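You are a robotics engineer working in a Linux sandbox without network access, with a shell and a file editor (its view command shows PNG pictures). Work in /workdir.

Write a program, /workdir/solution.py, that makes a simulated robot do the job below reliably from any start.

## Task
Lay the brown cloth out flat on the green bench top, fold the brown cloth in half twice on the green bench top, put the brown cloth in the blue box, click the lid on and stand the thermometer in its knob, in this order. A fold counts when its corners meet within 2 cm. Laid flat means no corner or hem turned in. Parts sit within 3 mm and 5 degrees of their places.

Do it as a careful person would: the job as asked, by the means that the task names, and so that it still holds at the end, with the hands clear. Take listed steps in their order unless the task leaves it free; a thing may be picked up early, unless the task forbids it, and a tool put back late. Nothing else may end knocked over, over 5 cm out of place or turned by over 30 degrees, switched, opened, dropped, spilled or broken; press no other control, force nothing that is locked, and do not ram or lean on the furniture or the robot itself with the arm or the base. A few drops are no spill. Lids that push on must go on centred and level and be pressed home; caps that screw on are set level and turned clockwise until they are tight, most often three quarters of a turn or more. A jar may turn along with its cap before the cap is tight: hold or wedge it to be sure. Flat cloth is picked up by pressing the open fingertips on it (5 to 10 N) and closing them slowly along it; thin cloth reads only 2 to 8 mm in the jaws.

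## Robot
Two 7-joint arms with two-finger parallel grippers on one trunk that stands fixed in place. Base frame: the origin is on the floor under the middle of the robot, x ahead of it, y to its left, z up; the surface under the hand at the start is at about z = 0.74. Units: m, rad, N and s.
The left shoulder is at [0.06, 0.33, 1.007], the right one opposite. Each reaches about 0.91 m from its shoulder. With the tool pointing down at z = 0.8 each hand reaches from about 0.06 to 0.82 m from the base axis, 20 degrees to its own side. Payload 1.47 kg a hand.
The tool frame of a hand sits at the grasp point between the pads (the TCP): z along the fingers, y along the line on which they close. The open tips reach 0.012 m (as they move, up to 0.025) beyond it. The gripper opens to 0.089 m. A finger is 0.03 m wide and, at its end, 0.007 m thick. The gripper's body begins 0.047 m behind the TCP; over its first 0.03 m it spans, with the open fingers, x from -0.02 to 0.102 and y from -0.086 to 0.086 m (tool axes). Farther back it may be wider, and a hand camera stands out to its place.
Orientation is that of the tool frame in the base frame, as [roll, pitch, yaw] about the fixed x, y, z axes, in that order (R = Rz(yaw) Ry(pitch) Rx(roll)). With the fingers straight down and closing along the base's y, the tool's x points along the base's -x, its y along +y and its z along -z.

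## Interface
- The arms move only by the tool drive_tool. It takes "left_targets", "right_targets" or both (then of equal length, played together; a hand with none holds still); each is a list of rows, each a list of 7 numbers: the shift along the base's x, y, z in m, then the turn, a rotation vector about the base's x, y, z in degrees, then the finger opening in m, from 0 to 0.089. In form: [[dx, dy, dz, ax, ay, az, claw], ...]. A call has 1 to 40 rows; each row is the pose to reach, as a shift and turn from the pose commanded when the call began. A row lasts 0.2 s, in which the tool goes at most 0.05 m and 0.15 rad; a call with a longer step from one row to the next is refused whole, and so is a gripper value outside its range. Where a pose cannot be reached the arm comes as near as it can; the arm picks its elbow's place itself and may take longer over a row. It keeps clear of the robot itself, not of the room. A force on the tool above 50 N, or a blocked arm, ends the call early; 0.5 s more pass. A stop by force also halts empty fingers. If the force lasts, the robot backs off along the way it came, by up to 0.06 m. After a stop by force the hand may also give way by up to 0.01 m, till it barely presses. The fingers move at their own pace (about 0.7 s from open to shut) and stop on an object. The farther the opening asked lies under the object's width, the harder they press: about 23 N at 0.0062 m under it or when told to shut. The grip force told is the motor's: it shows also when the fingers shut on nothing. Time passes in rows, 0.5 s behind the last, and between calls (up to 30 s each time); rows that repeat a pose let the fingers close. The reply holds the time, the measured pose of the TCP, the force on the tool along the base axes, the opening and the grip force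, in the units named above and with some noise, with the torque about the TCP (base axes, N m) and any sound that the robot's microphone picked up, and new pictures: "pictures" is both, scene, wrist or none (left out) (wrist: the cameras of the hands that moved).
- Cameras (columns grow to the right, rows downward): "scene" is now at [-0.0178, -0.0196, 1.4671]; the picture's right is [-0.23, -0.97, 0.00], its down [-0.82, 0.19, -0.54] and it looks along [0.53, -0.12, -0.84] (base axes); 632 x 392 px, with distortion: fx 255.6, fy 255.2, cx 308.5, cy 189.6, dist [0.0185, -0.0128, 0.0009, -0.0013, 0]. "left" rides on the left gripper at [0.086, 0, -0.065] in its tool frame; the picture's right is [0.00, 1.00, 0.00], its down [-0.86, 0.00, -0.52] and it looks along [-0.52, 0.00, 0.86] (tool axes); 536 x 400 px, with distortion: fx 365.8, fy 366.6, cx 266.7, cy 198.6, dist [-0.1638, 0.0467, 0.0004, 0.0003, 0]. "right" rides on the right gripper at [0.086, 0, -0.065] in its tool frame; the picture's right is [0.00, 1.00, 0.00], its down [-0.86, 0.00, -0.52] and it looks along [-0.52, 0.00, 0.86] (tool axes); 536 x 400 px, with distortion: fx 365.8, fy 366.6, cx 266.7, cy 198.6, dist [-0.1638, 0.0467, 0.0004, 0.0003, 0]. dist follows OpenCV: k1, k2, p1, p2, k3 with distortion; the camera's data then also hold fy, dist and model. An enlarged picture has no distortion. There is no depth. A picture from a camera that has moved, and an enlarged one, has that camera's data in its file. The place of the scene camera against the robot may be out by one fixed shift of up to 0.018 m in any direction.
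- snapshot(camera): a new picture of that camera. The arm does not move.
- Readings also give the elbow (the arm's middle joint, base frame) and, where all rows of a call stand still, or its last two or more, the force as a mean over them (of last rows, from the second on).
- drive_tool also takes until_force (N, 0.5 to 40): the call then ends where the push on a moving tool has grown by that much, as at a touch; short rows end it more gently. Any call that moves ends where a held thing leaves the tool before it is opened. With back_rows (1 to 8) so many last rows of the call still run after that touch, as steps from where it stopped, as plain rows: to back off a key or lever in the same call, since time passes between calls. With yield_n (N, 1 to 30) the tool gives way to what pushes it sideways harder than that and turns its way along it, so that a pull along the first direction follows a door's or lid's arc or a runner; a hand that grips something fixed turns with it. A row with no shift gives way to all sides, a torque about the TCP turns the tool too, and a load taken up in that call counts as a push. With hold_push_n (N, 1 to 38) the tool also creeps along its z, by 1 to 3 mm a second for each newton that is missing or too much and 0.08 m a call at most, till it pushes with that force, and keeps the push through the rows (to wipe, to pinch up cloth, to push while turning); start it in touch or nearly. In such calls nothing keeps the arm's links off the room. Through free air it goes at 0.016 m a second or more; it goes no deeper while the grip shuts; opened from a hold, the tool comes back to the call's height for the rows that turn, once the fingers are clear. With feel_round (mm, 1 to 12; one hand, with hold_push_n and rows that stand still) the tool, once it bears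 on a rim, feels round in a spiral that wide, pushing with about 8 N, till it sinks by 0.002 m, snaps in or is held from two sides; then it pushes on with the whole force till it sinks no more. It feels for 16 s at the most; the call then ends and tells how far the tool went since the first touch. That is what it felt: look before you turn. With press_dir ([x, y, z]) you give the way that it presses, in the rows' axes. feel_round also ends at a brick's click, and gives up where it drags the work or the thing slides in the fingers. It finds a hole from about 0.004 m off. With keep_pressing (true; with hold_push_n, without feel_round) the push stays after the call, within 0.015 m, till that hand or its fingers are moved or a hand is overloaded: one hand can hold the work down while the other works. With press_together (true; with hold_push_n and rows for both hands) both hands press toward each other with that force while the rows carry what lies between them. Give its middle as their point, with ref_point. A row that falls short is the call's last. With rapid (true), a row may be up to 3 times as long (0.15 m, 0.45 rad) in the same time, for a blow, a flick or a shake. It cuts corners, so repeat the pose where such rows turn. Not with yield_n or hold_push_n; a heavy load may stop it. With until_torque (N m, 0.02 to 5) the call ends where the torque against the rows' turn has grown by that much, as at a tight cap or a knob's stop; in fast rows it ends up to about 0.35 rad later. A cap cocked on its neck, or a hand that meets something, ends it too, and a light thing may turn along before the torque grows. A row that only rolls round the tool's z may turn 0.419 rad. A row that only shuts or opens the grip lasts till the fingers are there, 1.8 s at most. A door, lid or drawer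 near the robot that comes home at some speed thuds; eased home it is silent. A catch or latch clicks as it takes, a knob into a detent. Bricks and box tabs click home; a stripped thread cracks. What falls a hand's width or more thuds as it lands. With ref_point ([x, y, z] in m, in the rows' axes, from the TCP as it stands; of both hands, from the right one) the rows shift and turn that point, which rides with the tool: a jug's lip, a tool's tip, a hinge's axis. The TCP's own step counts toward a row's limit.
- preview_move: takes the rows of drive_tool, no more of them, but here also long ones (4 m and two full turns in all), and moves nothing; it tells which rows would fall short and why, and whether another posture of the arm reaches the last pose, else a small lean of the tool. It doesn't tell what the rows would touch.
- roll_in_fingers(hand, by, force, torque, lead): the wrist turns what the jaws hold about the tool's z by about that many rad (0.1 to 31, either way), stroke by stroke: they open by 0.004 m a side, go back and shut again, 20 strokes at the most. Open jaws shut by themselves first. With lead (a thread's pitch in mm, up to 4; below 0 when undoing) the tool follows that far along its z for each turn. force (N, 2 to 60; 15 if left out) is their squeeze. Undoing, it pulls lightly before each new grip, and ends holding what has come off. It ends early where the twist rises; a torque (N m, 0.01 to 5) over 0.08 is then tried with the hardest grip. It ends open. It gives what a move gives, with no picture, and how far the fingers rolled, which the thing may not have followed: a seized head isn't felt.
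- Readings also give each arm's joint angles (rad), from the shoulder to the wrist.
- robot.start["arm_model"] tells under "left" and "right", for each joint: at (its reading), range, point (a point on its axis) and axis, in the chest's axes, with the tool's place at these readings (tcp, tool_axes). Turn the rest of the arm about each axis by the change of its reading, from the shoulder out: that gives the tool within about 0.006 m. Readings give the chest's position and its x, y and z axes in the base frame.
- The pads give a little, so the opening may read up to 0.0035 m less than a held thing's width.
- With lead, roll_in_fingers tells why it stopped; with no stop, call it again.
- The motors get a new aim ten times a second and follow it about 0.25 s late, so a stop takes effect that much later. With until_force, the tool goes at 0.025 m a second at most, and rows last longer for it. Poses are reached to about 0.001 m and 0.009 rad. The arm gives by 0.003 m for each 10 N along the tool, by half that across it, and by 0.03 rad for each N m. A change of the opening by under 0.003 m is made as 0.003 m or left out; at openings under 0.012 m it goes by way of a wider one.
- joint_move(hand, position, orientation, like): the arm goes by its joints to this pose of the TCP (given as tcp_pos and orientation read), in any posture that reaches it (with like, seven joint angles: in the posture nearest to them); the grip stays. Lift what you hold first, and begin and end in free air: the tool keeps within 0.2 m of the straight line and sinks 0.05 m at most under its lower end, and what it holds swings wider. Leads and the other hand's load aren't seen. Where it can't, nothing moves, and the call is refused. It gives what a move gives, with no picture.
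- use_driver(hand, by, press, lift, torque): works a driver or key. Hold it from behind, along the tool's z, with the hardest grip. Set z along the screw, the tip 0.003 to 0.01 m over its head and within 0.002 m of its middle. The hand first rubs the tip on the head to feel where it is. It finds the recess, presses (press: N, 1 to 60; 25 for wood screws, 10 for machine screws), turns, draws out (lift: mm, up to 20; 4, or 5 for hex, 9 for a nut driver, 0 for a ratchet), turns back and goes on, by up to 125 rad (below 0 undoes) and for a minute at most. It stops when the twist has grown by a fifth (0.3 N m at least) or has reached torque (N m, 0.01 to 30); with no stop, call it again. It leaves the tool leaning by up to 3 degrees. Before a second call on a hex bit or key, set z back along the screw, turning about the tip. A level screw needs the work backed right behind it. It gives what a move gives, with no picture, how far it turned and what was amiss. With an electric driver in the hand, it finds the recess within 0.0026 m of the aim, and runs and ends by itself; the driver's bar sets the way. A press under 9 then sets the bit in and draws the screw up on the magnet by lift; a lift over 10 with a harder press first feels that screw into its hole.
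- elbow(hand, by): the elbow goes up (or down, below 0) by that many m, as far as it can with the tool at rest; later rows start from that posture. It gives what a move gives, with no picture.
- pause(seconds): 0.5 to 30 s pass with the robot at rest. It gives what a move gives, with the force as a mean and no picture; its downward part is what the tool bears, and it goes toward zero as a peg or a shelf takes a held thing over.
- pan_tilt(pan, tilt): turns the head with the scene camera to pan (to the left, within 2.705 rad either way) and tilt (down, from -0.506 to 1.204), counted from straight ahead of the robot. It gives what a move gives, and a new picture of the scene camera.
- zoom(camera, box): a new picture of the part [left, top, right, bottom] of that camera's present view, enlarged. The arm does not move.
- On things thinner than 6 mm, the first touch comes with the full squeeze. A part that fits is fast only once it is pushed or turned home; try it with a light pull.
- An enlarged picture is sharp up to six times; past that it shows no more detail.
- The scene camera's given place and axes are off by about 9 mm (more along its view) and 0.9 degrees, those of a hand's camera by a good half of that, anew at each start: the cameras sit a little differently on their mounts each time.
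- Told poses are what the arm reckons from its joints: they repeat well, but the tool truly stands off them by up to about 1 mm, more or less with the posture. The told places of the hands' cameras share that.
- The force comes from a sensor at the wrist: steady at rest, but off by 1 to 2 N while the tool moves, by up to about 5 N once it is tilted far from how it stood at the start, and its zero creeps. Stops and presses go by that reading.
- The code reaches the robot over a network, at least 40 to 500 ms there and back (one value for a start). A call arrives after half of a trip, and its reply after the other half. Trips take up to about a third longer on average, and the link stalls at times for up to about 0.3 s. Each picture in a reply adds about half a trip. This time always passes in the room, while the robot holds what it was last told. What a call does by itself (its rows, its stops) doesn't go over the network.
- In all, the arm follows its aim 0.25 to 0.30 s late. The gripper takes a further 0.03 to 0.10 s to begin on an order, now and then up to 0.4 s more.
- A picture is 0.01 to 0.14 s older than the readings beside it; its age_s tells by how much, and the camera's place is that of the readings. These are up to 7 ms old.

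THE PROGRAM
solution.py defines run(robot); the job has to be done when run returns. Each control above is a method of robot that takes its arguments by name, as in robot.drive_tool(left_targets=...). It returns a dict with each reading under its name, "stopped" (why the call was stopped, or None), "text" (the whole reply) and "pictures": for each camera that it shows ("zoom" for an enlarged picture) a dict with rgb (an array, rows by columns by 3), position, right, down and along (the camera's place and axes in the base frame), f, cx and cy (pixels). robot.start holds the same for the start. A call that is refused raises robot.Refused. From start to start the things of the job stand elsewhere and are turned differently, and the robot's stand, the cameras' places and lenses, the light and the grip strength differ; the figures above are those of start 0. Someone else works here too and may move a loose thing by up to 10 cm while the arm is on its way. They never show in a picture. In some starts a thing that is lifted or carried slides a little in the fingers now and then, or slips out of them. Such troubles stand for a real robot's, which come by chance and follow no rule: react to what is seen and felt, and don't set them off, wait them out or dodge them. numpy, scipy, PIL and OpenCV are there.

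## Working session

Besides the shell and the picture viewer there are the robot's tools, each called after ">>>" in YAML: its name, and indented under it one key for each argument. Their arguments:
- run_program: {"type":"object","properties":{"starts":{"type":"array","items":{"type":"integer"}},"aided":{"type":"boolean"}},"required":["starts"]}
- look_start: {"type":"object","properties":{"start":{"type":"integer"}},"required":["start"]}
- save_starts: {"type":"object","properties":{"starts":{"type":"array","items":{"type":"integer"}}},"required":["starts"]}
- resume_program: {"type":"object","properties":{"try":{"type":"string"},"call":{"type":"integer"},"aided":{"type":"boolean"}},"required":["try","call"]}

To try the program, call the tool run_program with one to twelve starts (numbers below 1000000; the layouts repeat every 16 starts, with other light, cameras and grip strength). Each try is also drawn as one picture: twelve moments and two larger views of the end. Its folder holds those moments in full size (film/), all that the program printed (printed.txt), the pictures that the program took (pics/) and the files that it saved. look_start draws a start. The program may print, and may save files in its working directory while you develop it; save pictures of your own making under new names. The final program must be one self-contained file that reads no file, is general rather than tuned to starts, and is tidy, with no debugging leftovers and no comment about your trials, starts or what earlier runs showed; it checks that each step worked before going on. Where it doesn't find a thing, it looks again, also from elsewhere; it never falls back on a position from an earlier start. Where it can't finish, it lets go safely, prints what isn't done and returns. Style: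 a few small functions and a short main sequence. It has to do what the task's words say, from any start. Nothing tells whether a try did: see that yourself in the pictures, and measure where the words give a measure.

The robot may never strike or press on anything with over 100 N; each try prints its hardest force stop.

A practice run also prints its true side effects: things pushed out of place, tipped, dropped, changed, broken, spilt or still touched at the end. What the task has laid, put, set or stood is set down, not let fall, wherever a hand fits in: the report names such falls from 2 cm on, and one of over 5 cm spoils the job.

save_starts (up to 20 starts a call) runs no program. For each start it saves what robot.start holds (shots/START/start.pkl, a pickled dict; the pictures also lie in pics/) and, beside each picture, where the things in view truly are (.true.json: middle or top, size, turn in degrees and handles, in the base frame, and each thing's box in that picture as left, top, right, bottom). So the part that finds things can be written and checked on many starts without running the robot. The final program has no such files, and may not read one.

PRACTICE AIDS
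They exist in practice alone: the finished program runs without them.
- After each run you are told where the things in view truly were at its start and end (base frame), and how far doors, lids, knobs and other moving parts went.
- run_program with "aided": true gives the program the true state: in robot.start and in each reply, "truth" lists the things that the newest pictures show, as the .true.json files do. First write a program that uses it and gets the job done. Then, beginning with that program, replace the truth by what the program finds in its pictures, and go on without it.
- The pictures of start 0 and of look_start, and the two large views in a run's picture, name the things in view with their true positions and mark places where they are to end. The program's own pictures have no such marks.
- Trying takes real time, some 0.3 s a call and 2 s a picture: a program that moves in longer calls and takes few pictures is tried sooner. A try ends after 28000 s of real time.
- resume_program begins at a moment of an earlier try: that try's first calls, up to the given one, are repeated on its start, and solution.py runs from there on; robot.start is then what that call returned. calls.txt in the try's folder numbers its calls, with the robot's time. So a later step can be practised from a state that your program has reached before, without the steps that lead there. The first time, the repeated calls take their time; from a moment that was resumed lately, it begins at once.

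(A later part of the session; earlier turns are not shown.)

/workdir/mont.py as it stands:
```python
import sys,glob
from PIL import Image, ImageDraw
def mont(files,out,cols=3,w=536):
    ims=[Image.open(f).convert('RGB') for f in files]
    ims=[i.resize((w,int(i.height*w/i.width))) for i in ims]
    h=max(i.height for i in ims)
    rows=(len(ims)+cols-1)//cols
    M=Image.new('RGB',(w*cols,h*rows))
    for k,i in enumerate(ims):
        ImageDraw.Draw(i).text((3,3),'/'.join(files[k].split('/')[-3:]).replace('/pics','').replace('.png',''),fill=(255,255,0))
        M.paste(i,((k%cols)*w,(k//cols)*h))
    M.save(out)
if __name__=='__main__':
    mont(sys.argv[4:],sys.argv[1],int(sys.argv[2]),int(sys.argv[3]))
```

View /workdir/pics/a0.png

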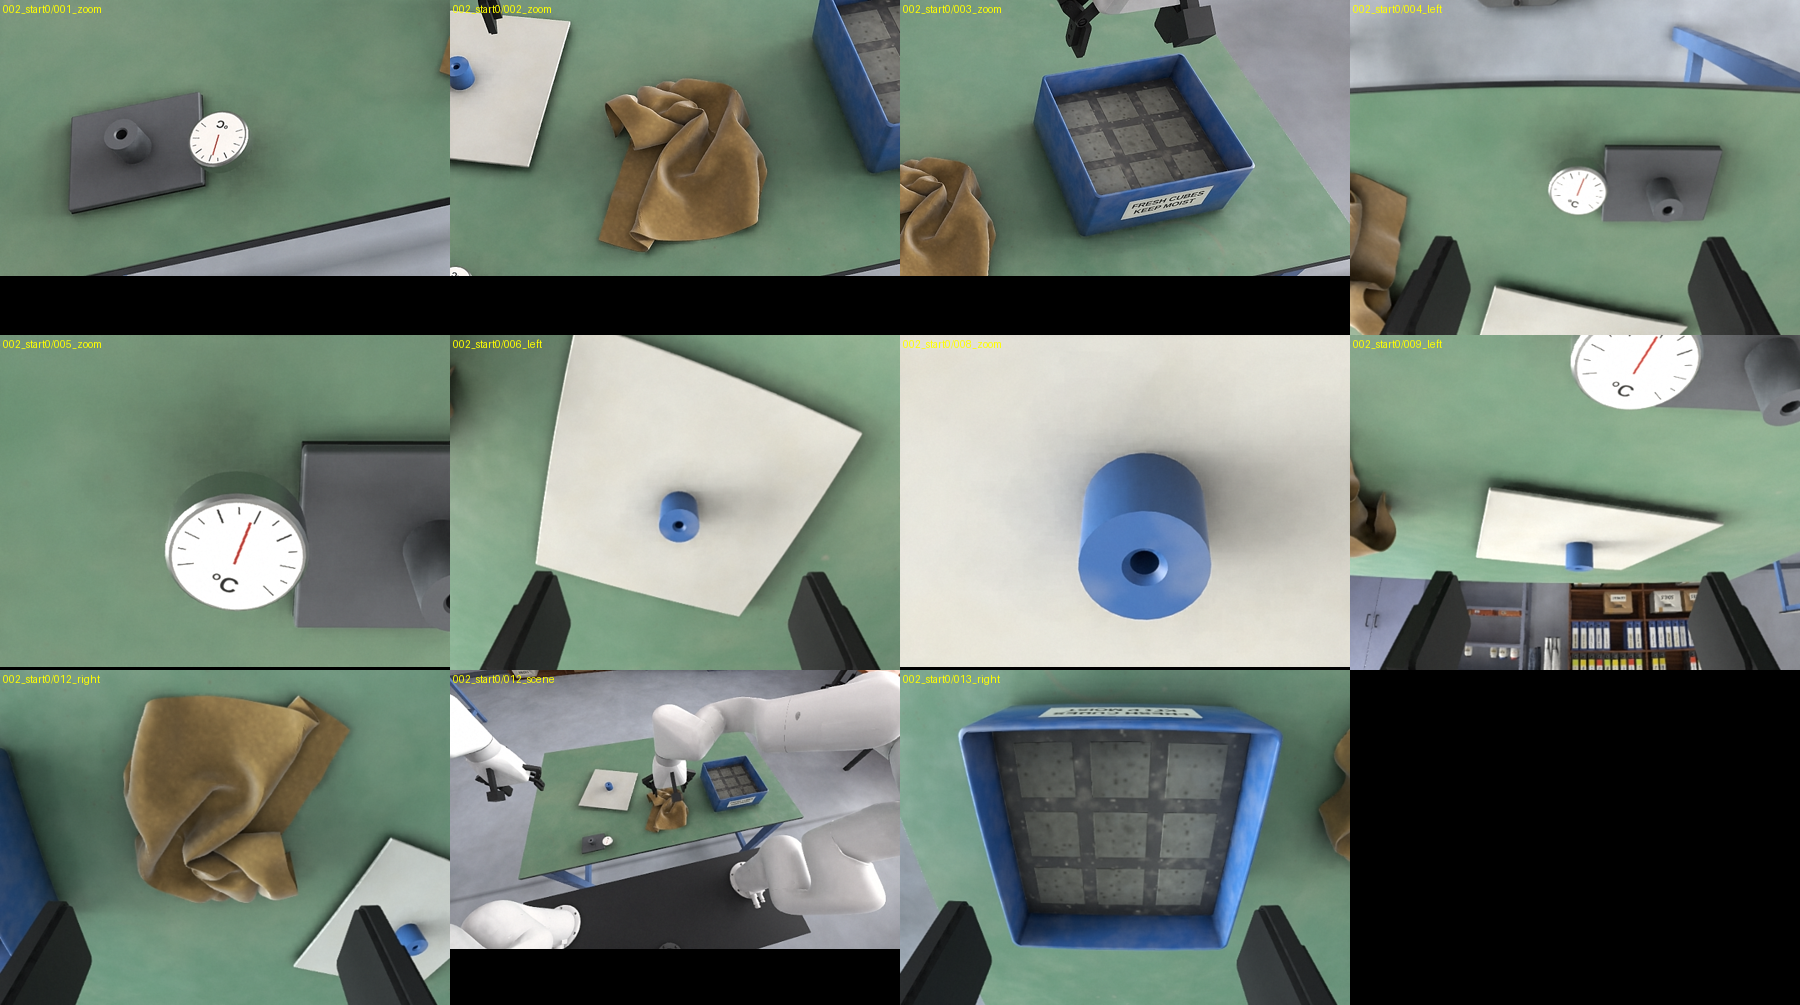

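View /workdir/pics/a1.png

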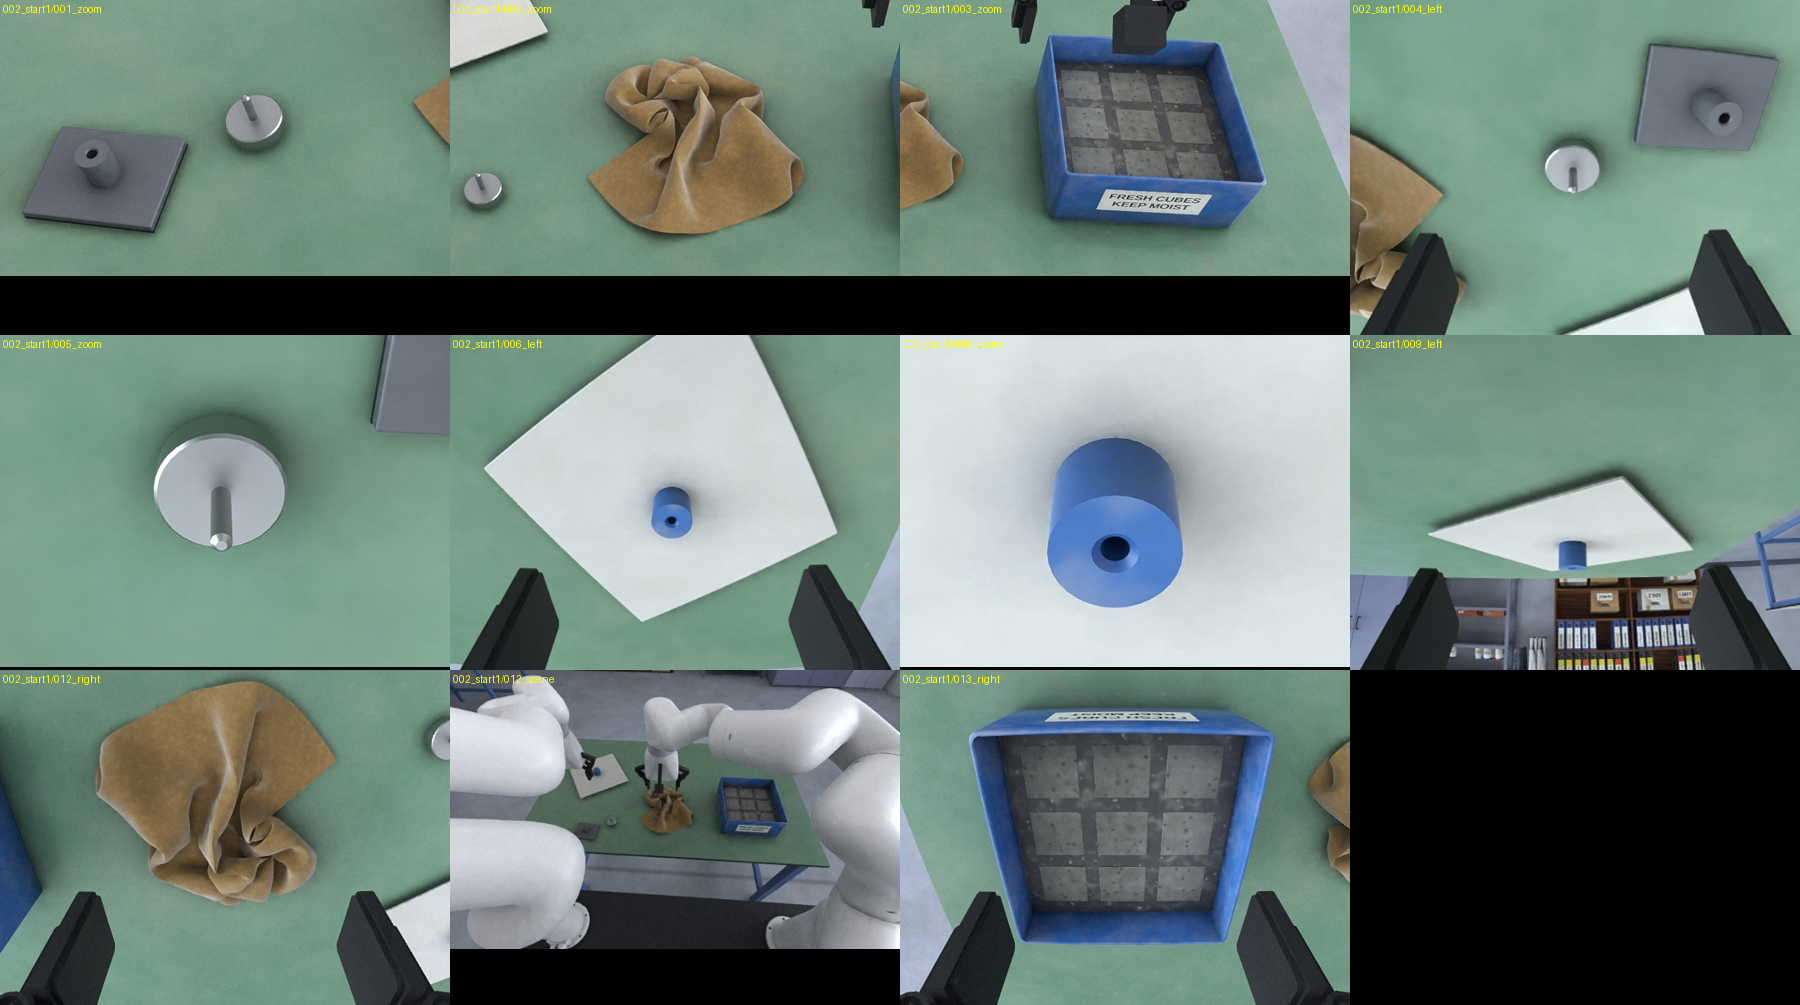

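View /workdir/pics/a15.png

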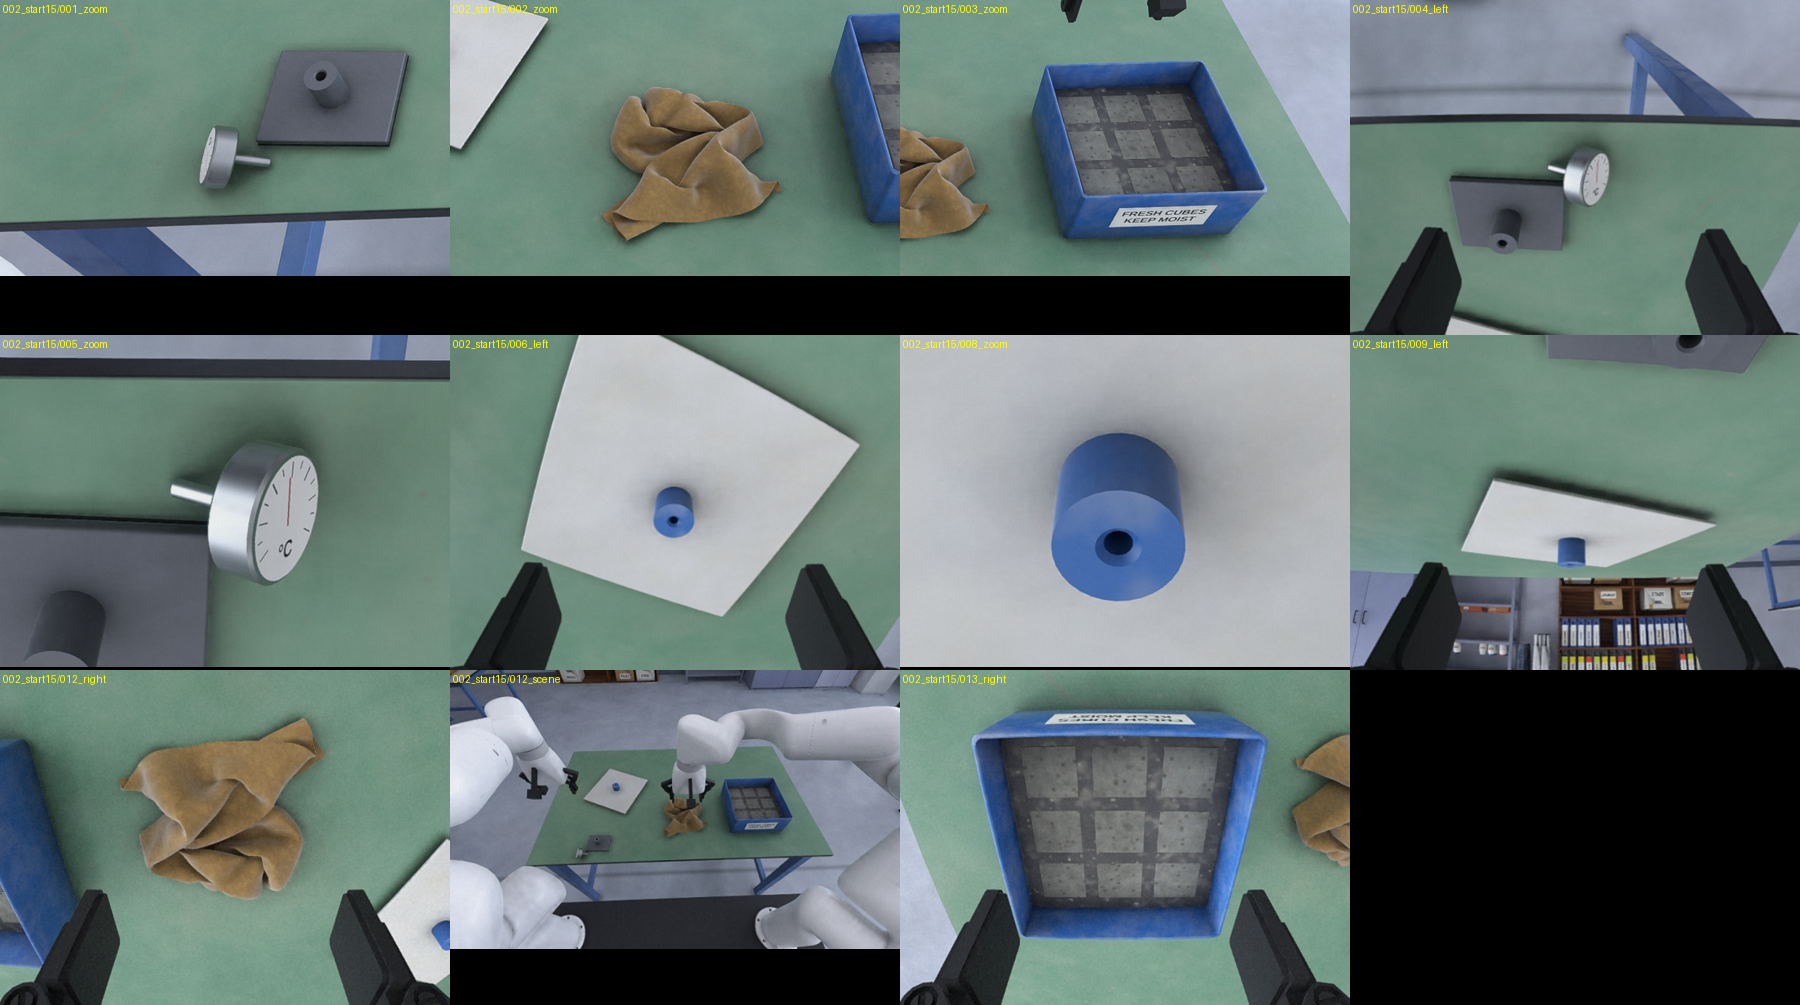

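```bash
cd /workdir; mkdir -p dev; cat > dev/lib0.py <<'EOF'
import numpy as np, time, cv2, pickle
from scipy.spatial.transform import Rotation as Rot
DOWN=Rot.from_euler('xyz',[np.pi,0,np.pi])
def down(yaw=0,pitch=0,roll=0):
    return Rot.from_euler('z',yaw,degrees=True)*Rot.from_euler('y',pitch,degrees=True)*Rot.from_euler('x',roll,degrees=True)*DOWN
class B:
    def __init__(s,robot):
        s.robot=robot; s.r=robot.start; s.g={h:min(0.089,s.r[h+'_grip_width']) for h in('left','right')}
        for h in s.g:
            if s.r[h+'_gripper_force']>3: s.g[h]=0.0
        s.T={}; s.upd(s.r); s.t0=time.time(); s.n=0
    def upd(s,r):
        if 'left_tcp_pos' in r: s.r=r
        for t in r.get('truth',[]) or []:
            if 'centre' in t or t['name'] not in s.T: s.T[t['name']]=t
        return r
    def pos(s,h): return np.array(s.r[h+'_tcp_pos'],float)
    def rot(s,h): return Rot.from_euler('xyz',s.r[h+'_orientation'])
    def brief(s,tag):
        r=s.r
        o=f"{tag:10s} t={r['time_s']:.1f} real={time.time()-s.t0:.0f} stop={r['stopped']}"
        for h in('left','right'):
            o+=f" | {h[0]} {r[h+'_tcp_pos']} F{r[h+'_contact_force']} w{r[h+'_grip_width']} g{r[h+'_gripper_force']}"
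        extra=[l for l in r['text'].split('\n') if not l.startswith(('left_','right_','time_s','chest','head pan','left joints','right joints'))]
        print(o,extra)
    def path(s,tag='go',step=0.04,ang=0.14,hold=0,**kw):
        """left/right: list of (pos,rot,grip) waypoints; None keeps"""
        W={h:kw.pop(h) for h in('left','right') if h in kw}
        cur={h:(s.pos(h),s.rot(h),s.g[h]) for h in W}
        P={h:[] for h in W}
        for k in range(len(next(iter(W.values())))):
            nx={h:tuple(c if w is None else w for c,w in zip(cur[h],(list(W[h][k])+[None]*3)[:3])) for h in W}
            n=1
            for h in W:
                n=max(n,np.ceil(np.linalg.norm(np.array(nx[h][0])-cur[h][0])/step-1e-6),np.ceil((nx[h][1]*cur[h][1].inv()).magnitude()/ang))
            n=int(n)
            for h in W:
                rv=(nx[h][1]*cur[h][1].inv()).as_rotvec()
                for i in range(1,n+1):
                    f=i/n
                    P[h].append((cur[h][0]+(np.array(nx[h][0])-cur[h][0])*f,Rot.from_rotvec(rv*f)*cur[h][1],cur[h][2]+(nx[h][2]-cur[h][2])*f))
                cur[h]=(np.array(nx[h][0],float),nx[h][1],nx[h][2])
        for h in W: P[h]+= [P[h][-1]]*hold
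        N=len(P[h]); org={h:(s.pos(h),s.rot(h)) for h in W}
        pics=kw.pop('pictures',None)
        for a in range(0,N,40):
            args={}
            for h in W:
                p0,R0=org[h]
                args[h+'_targets']=[[float(x) for x in list(p-p0)+list(np.degrees((R*R0.inv()).as_rotvec()))+[min(0.089,max(0,g))]] for p,R,g in P[h][a:a+40]]
                org[h]=P[h][a:a+40][-1][:2]; s.g[h]=P[h][a:a+40][-1][2]
            if pics and a+40>=N: args['pictures']=pics
            s.upd(s.robot.drive_tool(**args,**kw)); s.brief(tag)
            if s.r['stopped']: break
        return s.r
    def go(s,h,p=None,R=None,g=None,**kw):
        return s.path(**{h:[(p,R,g)]},**kw)
    def zoom(s,P,half,cam='scene'):
        pic=s.cam
        d=np.array(P)-pic['position']; z=d@pic['along']
        u=pic['cx']+pic['f']*(d@pic['right'])/z; v=pic['cy']+pic['f']*(d@pic['down'])/z
        hv=half*pic['f']/z; hu=hv*632/392
        q=s.robot.zoom(camera=cam,box=[int(max(0,u-hu)),int(max(0,v-hv)),int(min(632,u+hu)),int(min(392,v+hv))])
        s.upd(q)
        c=s.T.get('brown cloth')
        if c: print('   cloth',c['own_corners'],c['lies_open'],c['top_z'])
        return q['pictures']['zoom']
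EOF
cat > dev/e1.py <<'EOF'
def pinch(b,h,xy,yaw,w=0.04,z=0.74,**kw):
    b.go(h,[xy[0],xy[1],z+0.09],down(yaw),w,tag='above')
    b.go(h,[xy[0],xy[1],z+0.035],None,w,tag='near',pictures='wrist')
    b.go(h,[xy[0],xy[1],z+0.01],None,w,tag='touch',step=0.004,until_force=4)
    n=8
    b.upd(b.robot.drive_tool(**{h+'_targets':[[0,0,0,0,0,0,w]]*2+[[0,0,0,0,0,0,w*(1-k/n)] for k in range(1,n+1)]+[[0,0,0,0,0,0,0]]*2},hold_push_n=7,pictures='wrist'))
    b.g[h]=0; b.brief('pinch')
def run(robot):
    b=B(robot); b.cam=robot.start['pictures']['scene']
    c=b.T['brown cloth']; oc=np.array(c['own_corners']); cen=np.array(c['centre'])
    R,L=oc[2],oc[3]
    def inward(p):
        d=(cen-p)[:2]; return p[:2]+0.022*d/np.linalg.norm(d)
    pinch(b,'right',inward(R),0)
    p=b.pos('right')
    b.go('right',p+[0,-0.03,0.03],tag='lift',pictures='wrist')
    b.zoom(cen,0.2)
    L=np.array(b.T['brown cloth']['own_corners'][3])
    pinch(b,'left',inward(L),0)
    y=cen[1];x=cen[0]
    b.path(left=[([x,y+0.11,0.9],),([x+0.05,y+0.12,1.12],)],right=[([x,y-0.11,0.9],),([x+0.05,y-0.12,1.12],)],step=0.02,pictures='both')
    b.zoom([x+0.05,y,0.95],0.25)
    for s in (0.13,0.14,0.15):
        b.path(left=[([x+0.05,y+s,1.12],)],right=[([x+0.05,y-s,1.12],)],step=0.005,hold=3)
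        b.zoom([x+0.05,y,0.95],0.25)
EOF
cat dev/lib0.py dev/e1.py > solution.py
```

```text
(no output)
```

>>> run_program:
  starts: [4]
  aided: true

```text
start 4: the program ran to its end; ended at 31 s after 18 calls; force stops 0; side effects: cb cloth is still touched; picture: runs/003_start4/film.png
truly, at the start (base frame, m): brown cloth middle [0.487, -0.034, 0.757], its own corners [[0.529, 0.016, 0.741], [0.589, -0.031, 0.741], [0.406, -0.157, 0.742], [0.424, 0.081, 0.742]], 33% lying open; green bench top top [0.6, 0.0, 0.74], turned -90.0 degrees; blue box top [0.47, -0.325, 0.798], turned -90.0 degrees; thermometer middle [0.302, 0.284, 0.768], turned 79.0 degrees; white lid middle [0.588, 0.375, 0.76], turned 116.0 degrees; thermometer stand middle [0.324, 0.321, 0.758], turned -111.0 degrees; blue box middle [0.47, -0.325, 0.791], turned -90.0 degrees
truly, at the end (base frame, m): brown cloth middle [0.54, -0.03, 0.965], its own corners [[0.558, 0.122, 0.822], [0.539, -0.171, 0.803], [0.528, -0.177, 1.097], [0.525, 0.109, 1.102]], 15% lying open; green bench top top [0.6, 0.0, 0.74], turned -90.0 degrees; blue box top [0.47, -0.33, 0.798], turned -89.0 degrees; thermometer middle [0.302, 0.284, 0.768], turned 79.0 degrees; white lid middle [0.588, 0.375, 0.76], turned 116.0 degrees; blue box middle [0.47, -0.33, 0.791], turned -89.0 degrees
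pinch      t=8.5 real=24 stop=None | l [0.4261, 0.1804, 1.069] F[-0.3, 0.1, 0.0] w0.0888 g0.0 | r [0.4195, -0.1366, 0.7659] F[-1.1, 0.3, 6.9] w0.0023 g28.1 []
lift       t=9.7 real=29 stop=None | l [0.4262, 0.1805, 1.0689] F[-0.4, 0.0, -0.4] w0.0888 g0.0 | r [0.4166, -0.165, 0.792] F[0.5, 7.8, -4.2] w0.002 g28.1 []
   cloth [[0.53, 0.016, 0.741], [0.589, -0.031, 0.741], [0.409, -0.165, 0.77], [0.424, 0.082, 0.742]] 0.38 0.792
above      t=12.2 real=39 stop=None | l [0.4344, 0.0626, 0.8299] F[0.0, -0.5, -0.5] w0.04 g0.0 | r [0.4166, -0.1652, 0.7923] F[-1.4, 8.1, -1.8] w0.002 g27.8 []
near       t=13.2 real=43 stop=None | l [0.4352, 0.0624, 0.7755] F[-0.3, -0.2, 0.2] w0.04 g0.0 | r [0.4166, -0.1652, 0.7923] F[-0.5, 7.1, -2.7] w0.002 g27.5 []
touch      t=14.9 real=48 stop=stopped in row 5 (left hand): the force on the tool changed by as much as was asked; the commanded pose now lies on the row's line, as far along as the tool got | l [0.4348, 0.0629, 0.7656] F[-0.5, -0.2, 1.2] w0.04 g0.0 | r [0.4165, -0.1652, 0.7923] F[-0.1, 1.4, -0.1] w0.0023 g27.9 ["stopped in row 5 (left hand): the force on the tool changed by as much as was asked; the commanded pose now lies on the row's line, as far along as the tool got"]
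pinch      t=19.6 real=65 stop=None | l [0.4356, 0.061, 0.766] F[0.2, -1.4, 6.5] w0.0023 g27.8 | r [0.4165, -0.1652, 0.7924] F[0.1, 0.6, 0.1] w0.0023 g28.1 []
go         t=24.5 real=84 stop=None | l [0.5354, 0.0879, 1.1147] F[-0.4, -0.2, -0.3] w0.0023 g27.5 | r [0.5369, -0.1534, 1.1203] F[0.0, 0.2, 0.0] w0.0023 g27.5 []
   cloth [[0.565, 0.118, 0.821], [0.542, -0.172, 0.802], [0.529, -0.154, 1.097], [0.525, 0.089, 1.097]] 0.2 1.11
go         t=26.8 real=91 stop=None | l [0.5368, 0.096, 1.1206] F[-0.4, -0.1, -0.5] w0.0023 g27.9 | r [0.5372, -0.1646, 1.1199] F[-0.1, 0.2, 0.1] w0.0023 g27.8 []
   cloth [[0.583, 0.119, 0.826], [0.544, -0.17, 0.801], [0.529, -0.165, 1.097], [0.527, 0.097, 1.102]] 0.2 1.115
go         t=28.9 real=97 stop=None | l [0.5374, 0.1052, 1.1204] F[-0.4, -2.9, -0.1] w0.0023 g28.1 | r [0.5368, -0.1731, 1.1197] F[0.1, 2.6, 0.0] w0.0023 g27.9 []
   cloth [[0.561, 0.123, 0.823], [0.539, -0.171, 0.801], [0.529, -0.173, 1.097], [0.527, 0.106, 1.102]] 0.17 1.115
go         t=30.9 real=103 stop=None | l [0.5356, 0.1087, 1.1201] F[-0.3, -12.3, -0.1] w0.0029 g28.1 | r [0.5363, -0.1772, 1.1203] F[0.0, 12.3, -0.2] w0.0023 g27.7 []
   cloth [[0.558, 0.123, 0.822], [0.539, -0.171, 0.803], [0.528, -0.177, 1.097], [0.525, 0.109, 1.102]] 0.15 1.114
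```

```bash
cd /workdir; head -4 runs/003_start4/printed.txt; python3 mont.py pics/a.png 4 450 $(ls runs/003_start4/pics/*.png | grep -v 000_)
```

```text
above      t=2.3 real=3 stop=None | l [0.4262, 0.1804, 1.069] F[-0.4, -0.2, 0.2] w0.0888 g0.0 | r [0.4182, -0.1392, 0.8296] F[-0.2, -0.1, 0.1] w0.04 g0.0 []
near       t=3.4 real=6 stop=None | l [0.4263, 0.1803, 1.0689] F[0.1, 0.1, -0.3] w0.0888 g0.0 | r [0.4186, -0.1385, 0.7755] F[-0.1, 0.0, 0.0] w0.04 g0.0 []
touch      t=5.1 real=11 stop=stopped in row 5 (right hand): the force on the tool changed by as much as was asked; the commanded pose now lies on the row's line, as far along as the tool got | l [0.4262, 0.1803, 1.069] F[-0.2, -0.1, -0.2] w0.0888 g0.1 | r [0.4181, -0.1376, 0.7655] F[-0.1, -0.2, 1.2] w0.04 g0.0 ["stopped in row 5 (right hand): the force on the tool changed by as much as was asked; the commanded pose now lies on the row's line, as far along as the tool got"]
pinch      t=8.5 real=24 stop=None | l [0.4261, 0.1804, 1.069] F[-0.3, 0.1, 0.0] w0.0888 g0.0 | r [0.4195, -0.1366, 0.7659] F[-1.1, 0.3, 6.9] w0.0023 g28.1 []
```

View /workdir/pics/a.png

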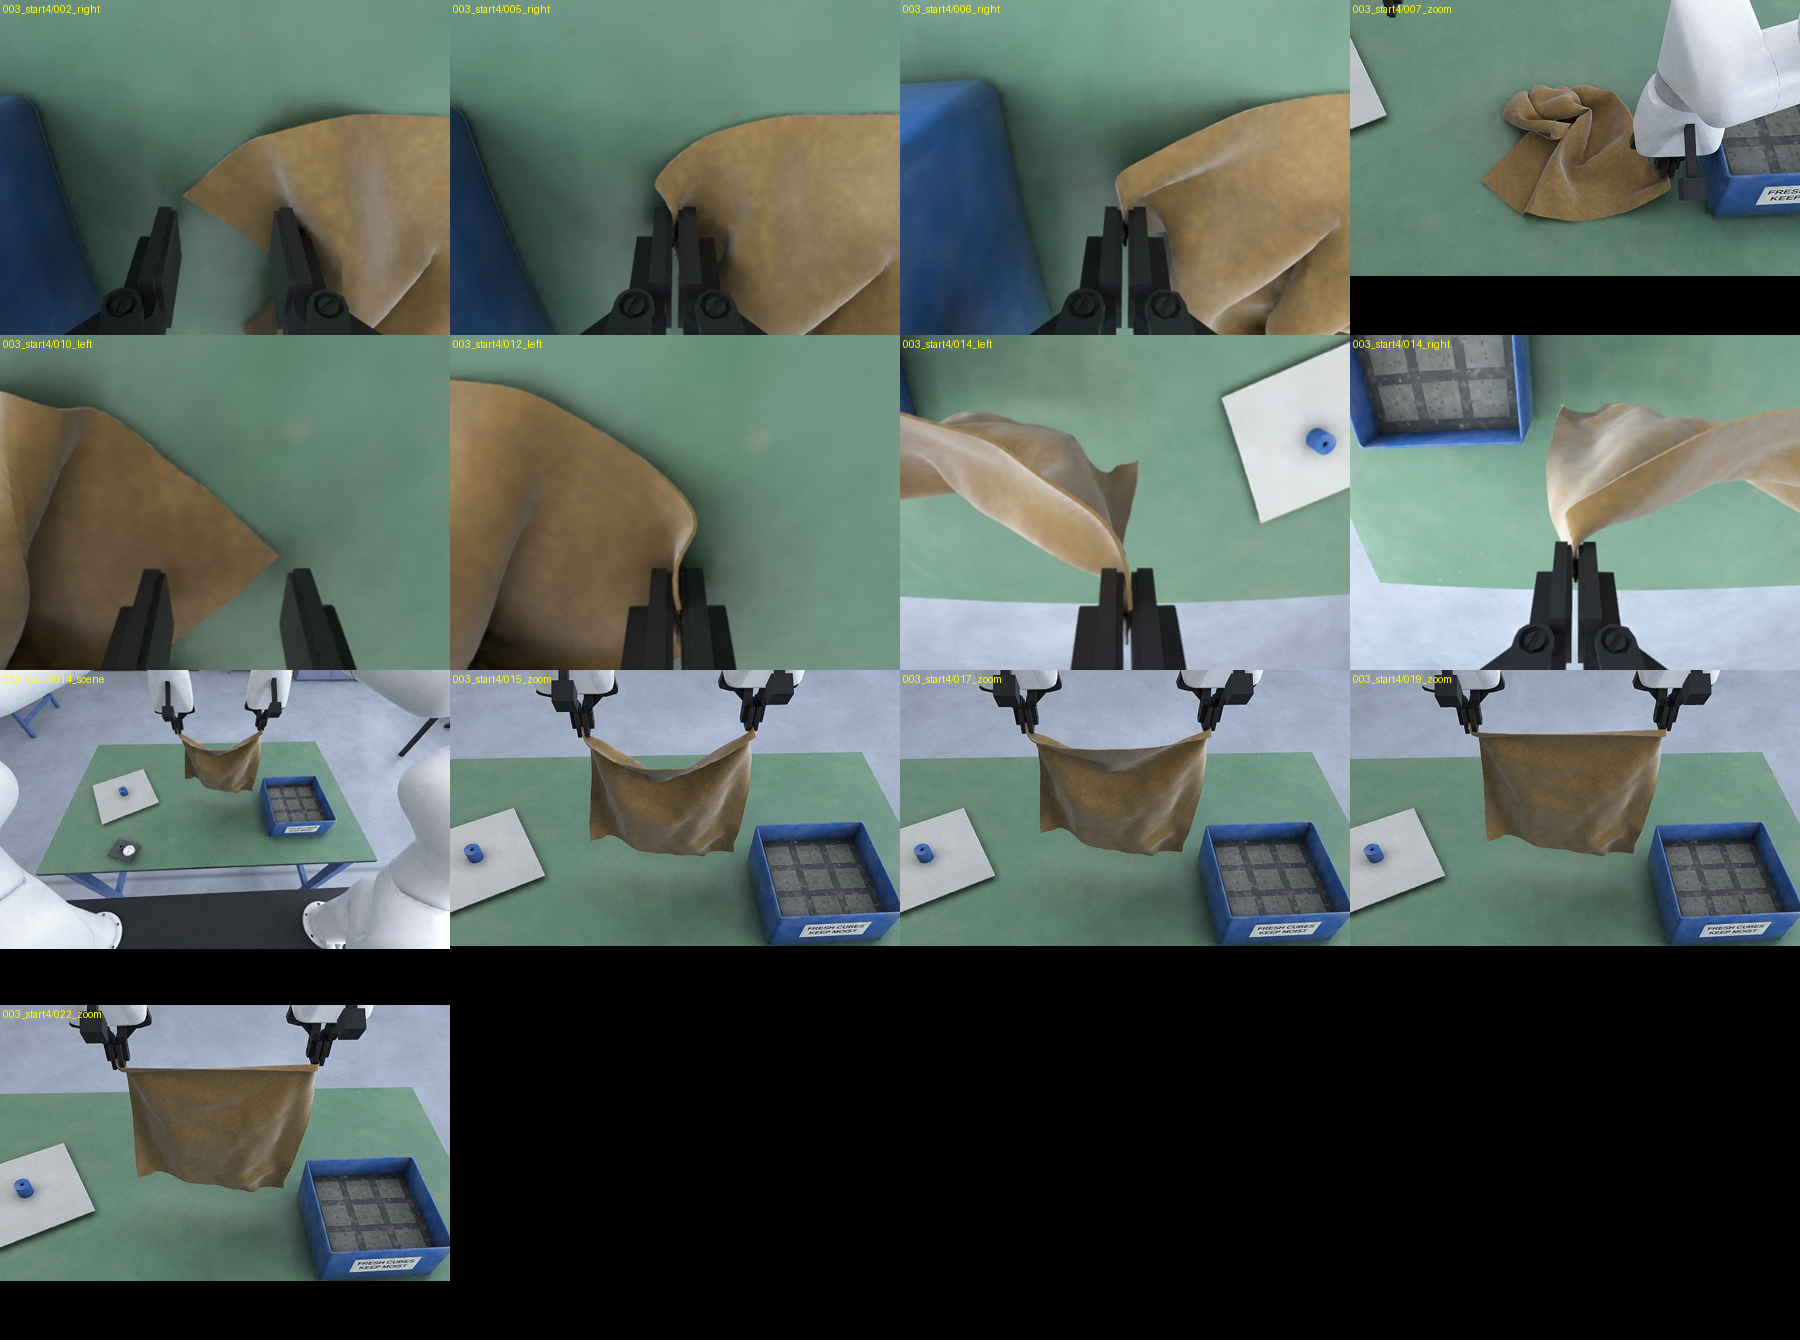

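View /workdir/runs/003_start4/film.png

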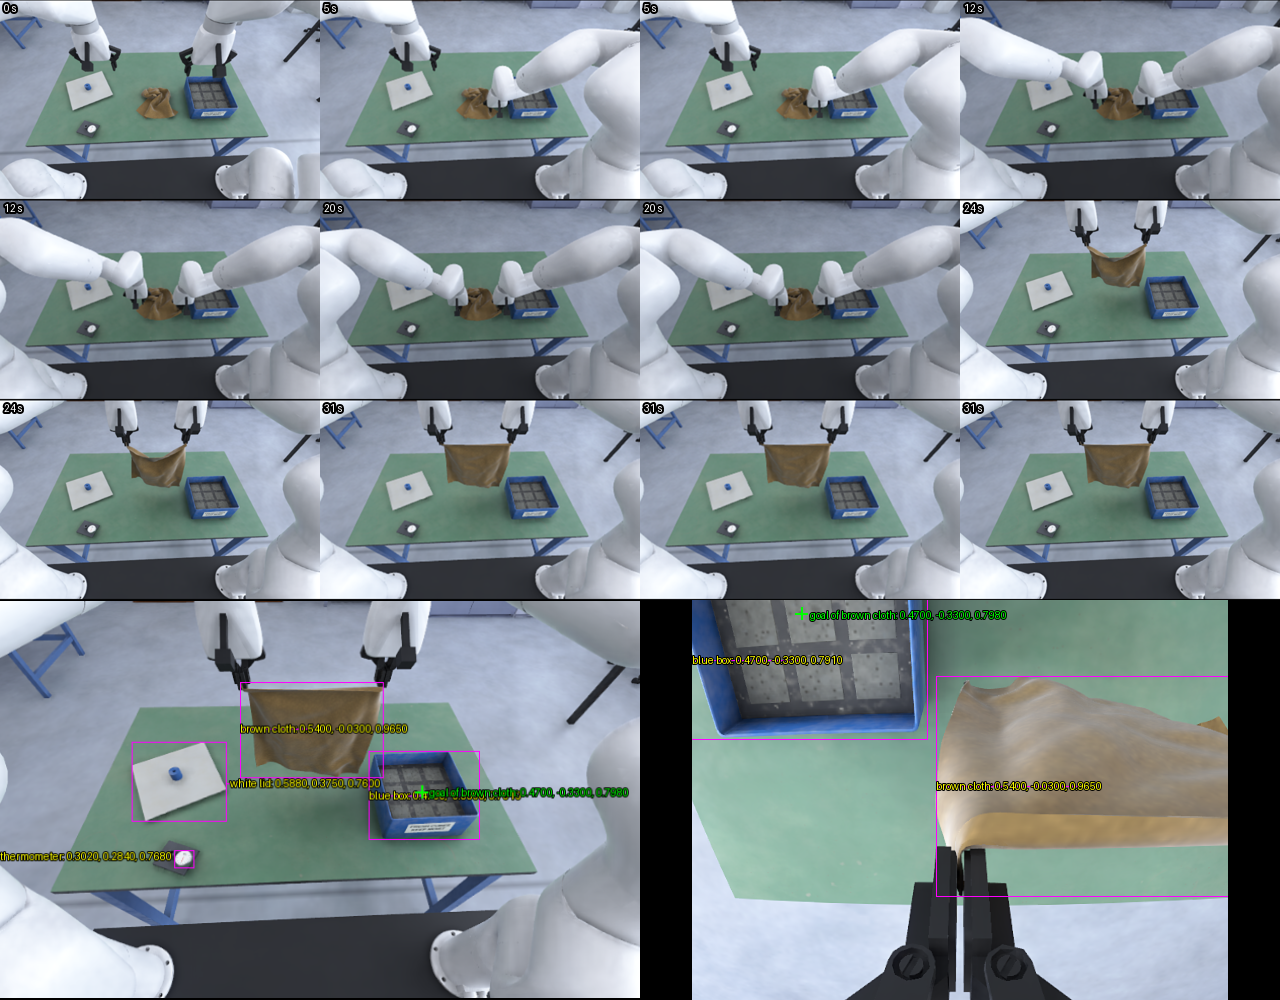

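```bash
cd /workdir; cat > dev/kin.py <<'EOF'
import numpy as np,pickle
from scipy.spatial.transform import Rotation as Rot
from scipy.optimize import least_squares
S=pickle.load(open('/workdir/shots/0/start.pkl','rb')); M=S['arm_model']; C=np.array([0,0,1.007])
def fk(h,q):
    m=M[h]; R=np.eye(3); t=np.zeros(3); pts=[]
    for i in range(7):
        a=np.array(m['axis'][i]); a=a/np.linalg.norm(a); p=np.array(m['point'][i])
        pts.append(R@p+t+C)
        Ri=Rot.from_rotvec(a*(q[i]-m['at'][i])).as_matrix()
        t=R@(p-Ri@p)+t; R=R@Ri
    return R@np.array(m['tcp'])+t+C, R@np.array(m['tool_axes']).T, pts
DOWN=Rot.from_euler('xyz',[np.pi,0,np.pi])
def ori(yaw,lean=(0,0)):
    return Rot.from_rotvec([-lean[1],lean[0],0],degrees=True).inv()*Rot.from_euler('z',yaw,degrees=True)*DOWN
def ik(h,p,R,q0,w=0.002):
    rg=np.array(M[h]['range'])
    def f(q):
        P,Q,_=fk(h,q); return np.r_[P-p,0.2*(Rot.from_matrix(Q)*R.inv()).as_rotvec(),w*(q-q0)]
    r=least_squares(f,np.clip(q0,rg[:,0]+.01,rg[:,1]-.01),bounds=(rg[:,0],rg[:,1]))
    return r.x,np.linalg.norm(r.fun[:6])
if __name__=='__main__':
    np.set_printoptions(precision=3,suppress=True)
    q0=np.array([0.8,-0.4,-0.7,2.1,-0.3,1.4,-1.3])
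    for h,s in(('left',1),('right',-1)):
        q,e=ik(h,np.array([0.42,0.33*s,1.06]),ori(90*s),q0); print(h,q,e,fk(h,q)[2][3])
    for z in (0.765,0.9,1.1,1.2):
      for lean in (0,15,30,45,60):
        R=ori(-90,(lean,0)); q=q0.copy()
        for x in np.arange(0.5,1.1,0.01):
            q,e=ik('right',np.array([x,-0.33,z]),R,q,1e-4)
            if e>1e-3: break
        print(z,lean,R.apply([0,0,1]),'reach',round(x-0.07,2))
EOF
python3 dev/kin.py
```

```text
left [ 0.801 -0.523 -0.621  2.159 -0.298  1.428 -1.281] 4.9555324472423004e-06 [0.006 0.43  1.282]
right [ 0.801 -0.523 -0.621  2.159 -0.298  1.428 -1.281] 4.955690000582473e-06 [ 0.006 -0.43   1.282]
0.765 0 [ 0.  0. -1.] reach 0.72
0.765 15 [ 0.259  0.    -0.966] reach 0.78
0.765 30 [ 0.5    0.    -0.866] reach 0.83
0.765 45 [ 0.707 -0.    -0.707] reach 0.86
0.765 60 [ 0.866 -0.    -0.5  ] reach 0.87
0.9 0 [ 0.  0. -1.] reach 0.71
0.9 15 [ 0.259  0.    -0.966] reach 0.77
0.9 30 [ 0.5    0.    -0.866] reach 0.83
0.9 45 [ 0.707 -0.    -0.707] reach 0.87
0.9 60 [ 0.866 -0.    -0.5  ] reach 0.89
1.1 0 [ 0.  0. -1.] reach 0.63
1.1 15 [ 0.259  0.    -0.966] reach 0.7
1.1 30 [ 0.5    0.    -0.866] reach 0.78
1.1 45 [ 0.707 -0.    -0.707] reach 0.84
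1.1 60 [ 0.866 -0.    -0.5  ] reach 0.88
1.2 0 [ 0.  0. -1.] reach 0.55
1.2 15 [ 0.259  0.    -0.966] reach 0.64
1.2 30 [ 0.5    0.    -0.866] reach 0.72
1.2 45 [ 0.707 -0.    -0.707] reach 0.79
1.2 60 [ 0.866 -0.    -0.5  ] reach 0.85
```

```bash
cd /workdir; cat > dev/core.py <<'EOF'
import cv2
import numpy as np
from scipy.optimize import least_squares
from scipy.spatial.transform import Rotation as Rot

BENCH = 0.74
SIDE = {"left": 1, "right": -1}          # the sign of y on each hand's own side
OPEN = 0.089
HOME_JOINTS = [0.8, -0.52, -0.62, 2.16, -0.3, 1.43, -1.28]
DOWN = Rot.from_euler("xyz", [np.pi, 0, np.pi])


class Failed(Exception):
    """A step could not be done."""


def unit(v):
    return np.asarray(v, float) / np.linalg.norm(v)


def heading(v):
    return np.degrees(np.arctan2(v[1], v[0]))


def direction(angle):
    return np.array([np.cos(np.radians(angle)), np.sin(np.radians(angle))])


def at(xy, z):
    return np.array([xy[0], xy[1], z], float)


# ------------------------------------------------------------------ motion

class Pose:
    """A hand's place, yaw (0: camera toward the robot), lean of the fingers (degrees along x, y) and opening."""

    def __init__(self, pos, yaw, lean=(0, 0), grip=OPEN):
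        self.pos, self.yaw, self.lean, self.grip = np.array(pos, float), yaw, np.array(lean, float), grip

    def but(self, **changes):
        return Pose(**{**vars(self), **changes})

    def moved(self, shift, **changes):
        return self.but(pos=self.pos + shift, **changes)

    def toward(self, other, part):
        return Pose(**{k: v + part * (vars(other)[k] - v) for k, v in vars(self).items()})

    @property
    def rot(self):
        swing = Rot.from_rotvec([self.lean[1], -self.lean[0], 0], degrees=True)
        return swing * Rot.from_euler("z", self.yaw, degrees=True) * DOWN


def wrist_yaw(hand, yaw):
    """The same yaw, within the range through which this wrist turns freely."""
    middle = 150 * SIDE[hand]
    return (yaw - middle + 180) % 360 - 180 + middle


def pose_of(hand, pos, rot, grip=OPEN):
    z = rot.apply([0, 0, 1])
    lean = z[:2] / max(np.linalg.norm(z[:2]), 1e-9) * np.degrees(np.arctan2(np.linalg.norm(z[:2]), -z[2]))
    twist = Pose(pos, 0, lean).rot.inv() * rot
    return Pose(pos, wrist_yaw(hand, -np.degrees(twist.as_rotvec()[2])), lean, grip)


class Arms:
    """Moves the hands through absolute poses and keeps the newest readings."""

    def __init__(self, robot):
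        self.robot, self.last = robot, robot.start
        self.grip = {hand: OPEN for hand in SIDE}

    def call(self, name, **args):
        self.last = getattr(self.robot, name)(**args)
        dbg_call(self, name, args)  #DBG
        return self.last

    def pose(self, hand):
        rot = Rot.from_euler("xyz", self.last[hand + "_orientation"])
        return pose_of(hand, self.last[hand + "_tcp_pos"], rot, self.grip[hand])

    def force(self, hand):
        return np.array(self.last[hand + "_contact_force"], float)

    def width(self, hand):
        return self.last[hand + "_grip_width"]

    def move(self, paths, step=0.04, turn=0.14, rest=0, **options):
        """Plays equally long lists of poses, one list for each hand; returns why it stopped, if it did."""
        paths = {h: [self.pose(h)] + (p if isinstance(p, list) else [p]) for h, p in paths.items()}
        origin = {h: p[0] for h, p in paths.items()}
        rows = []
        for k in range(1, len(next(iter(paths.values())))):
            legs = {h: (p[k - 1], p[k]) for h, p in paths.items()}
            count = int(max(1 + max(np.linalg.norm(b.pos - a.pos) / step,
                                    np.radians(abs(b.yaw - a.yaw) + np.linalg.norm(b.lean - a.lean)) / turn)
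                            for a, b in legs.values()))
            rows += [{h: a.toward(b, (i + 1) / count) for h, (a, b) in legs.items()} for i in range(count)]
        rows += rows[-1:] * rest
        for first in range(0, len(rows), 40):
            part = rows[first:first + 40]
            targets = {h + "_targets": [self.row(origin[h], r[h]) for r in part] for h in paths}
            origin = part[-1]
            self.grip.update({h: p.grip for h, p in origin.items()})
            if self.call("drive_tool", **targets, **options)["stopped"]:
                break
        return self.last["stopped"]

    @staticmethod
    def row(origin, pose):
        turn = (pose.rot * origin.rot.inv()).as_rotvec(degrees=True)
        return [float(v) for v in (*(pose.pos - origin.pos), *turn, np.clip(pose.grip, 0, OPEN))]

    def home(self, hand):
        return Pose([0.42, 0.33 * SIDE[hand], 1.08], 90 * SIDE[hand])

    def reset_posture(self, hand):
        goal = self.home(hand)
        self.call("joint_move", hand=hand, position=goal.pos.tolist(),
                  orientation=goal.rot.as_euler("xyz").tolist(), like=HOME_JOINTS)

EOF
cat > dev/dbg.py <<'EOF'

# ---- debug
import time as _time, pickle as _pickle
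_T0=_time.time(); TRUTH={}; _N=[0]
def dbg_truth(r):
    for t in r.get('truth',[]) or []:
        if 'centre' in t or t['name'] not in TRUTH: TRUTH[t['name']]=t
def dbg_call(s,name,args):
    r=s.last; dbg_truth(r)
    import sys
    f=sys._getframe(2); names=[]
    while f and len(names)<3 and f.f_code.co_name!='run':
        if f.f_code.co_name not in('move','call'): names.append(f.f_code.co_name)
        f=f.f_back
    o=f"[{s.robot._n}] {'<'.join(names)} {name if name!='drive_tool' else ''} t={r['time_s']:.1f}"
    for h in('left','right'):
        if h+'_targets' in args or args.get('hand')==h:
            p=s.pose(h)
            o+=f" | {h[0]} {r[h+'_tcp_pos']} y{p.yaw:.0f} l{np.round(p.lean).astype(int).tolist()} F{r[h+'_contact_force']} w{r[h+'_grip_width']}"
    extra=[l[:200] for l in r['text'].split('\n') if not l.startswith(('left_','right_','time_s','chest','head pan','left joints','right joints'))]
    print(o,*extra)
def dbg_save(name,obj):
    _N[0]+=1
    _pickle.dump(obj,open(f'{_N[0]:03d}_{name}.pkl','wb'))
def dbg_cloth(tag=''):
    c=TRUTH.get('brown cloth')
    if c: print('   TRUE cloth',tag,c['own_corners'],c['lies_open'],c['top_z'])
EOF
cat > dev/e2.py <<'EOF'
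def project(pic,P):
    d=np.array(P)-pic['position']; z=d@pic['along']
    return pic['cx']+pic['f']*(d@pic['right'])/z, pic['cy']+pic['f']*(d@pic['down'])/z, z
def zoom(a,sc,P,half):
    u,v,z=project(sc,P); hv=half*sc['f']/z; hu=hv*632/392
    q=a.robot.zoom(camera='scene',box=[int(max(0,u-hu)),int(max(0,v-hv)),int(min(632,u+hu)),int(min(392,v+hv))])
    dbg_truth(q)
    return q['pictures']['zoom']
def eye(hand,P,dist,yaw,lean=(0,0),up=10):
    p=Pose([0,0,0],yaw,lean); R=p.rot
    ang=np.radians(31.2-up)
    cam=np.array(P)-dist*R.apply([-np.sin(ang),0,np.cos(ang)])
    return p.but(pos=cam-R.apply([0.086,0,-0.065]))
def run(robot):
    a=Arms(robot); dbg_truth(robot.start); D={}
    for h in SIDE: a.reset_posture(h)
    r=robot.snapshot(camera='scene'); sc=D['scene']=r['pictures']['scene']; dbg_truth(r)
    box,lid,th,cl=(np.array(TRUTH[n]['centre']) for n in('blue box','white lid','thermometer','brown cloth'))
    D['zcloth']=zoom(a,sc,cl,0.16); D['zbox']=zoom(a,sc,box,0.2); D['zlid']=zoom(a,sc,lid,0.18); D['zth']=zoom(a,sc,th,0.12)
    for k,yaw in enumerate((170,90,0)):
        out=unit((lid-[0.06,0.33,0])[:2])
        a.move({'left':eye('left',lid,0.36,yaw,out*(25 if lid[0]>0.65 else 0)),'right':eye('right',at(box,0.842),0.33,-yaw)},rest=1,pictures='wrist')
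        D['lid%d'%k]=a.last['pictures']['left']; D['box%d'%k]=a.last['pictures']['right']
    a.move({'left':eye('left',th,0.2,0,(-10,0)),'right':eye('right',cl,0.33,0,(-15,0),5)},rest=1,pictures='wrist')
    D['th0']=a.last['pictures']['left']; D['cl0']=a.last['pictures']['right']
    a.move({'left':eye('left',th,0.2,90,(0,0)),'right':a.home('right')},rest=1,pictures='wrist')
    D['th1']=a.last['pictures']['left']
    D['truth']=TRUTH
    _pickle.dump(D,open('data.pkl','wb'))
    print('real',_time.time()-_T0)
EOF
cat dev/core.py dev/dbg.py dev/e2.py > solution.py
```

```text
(no output)
```

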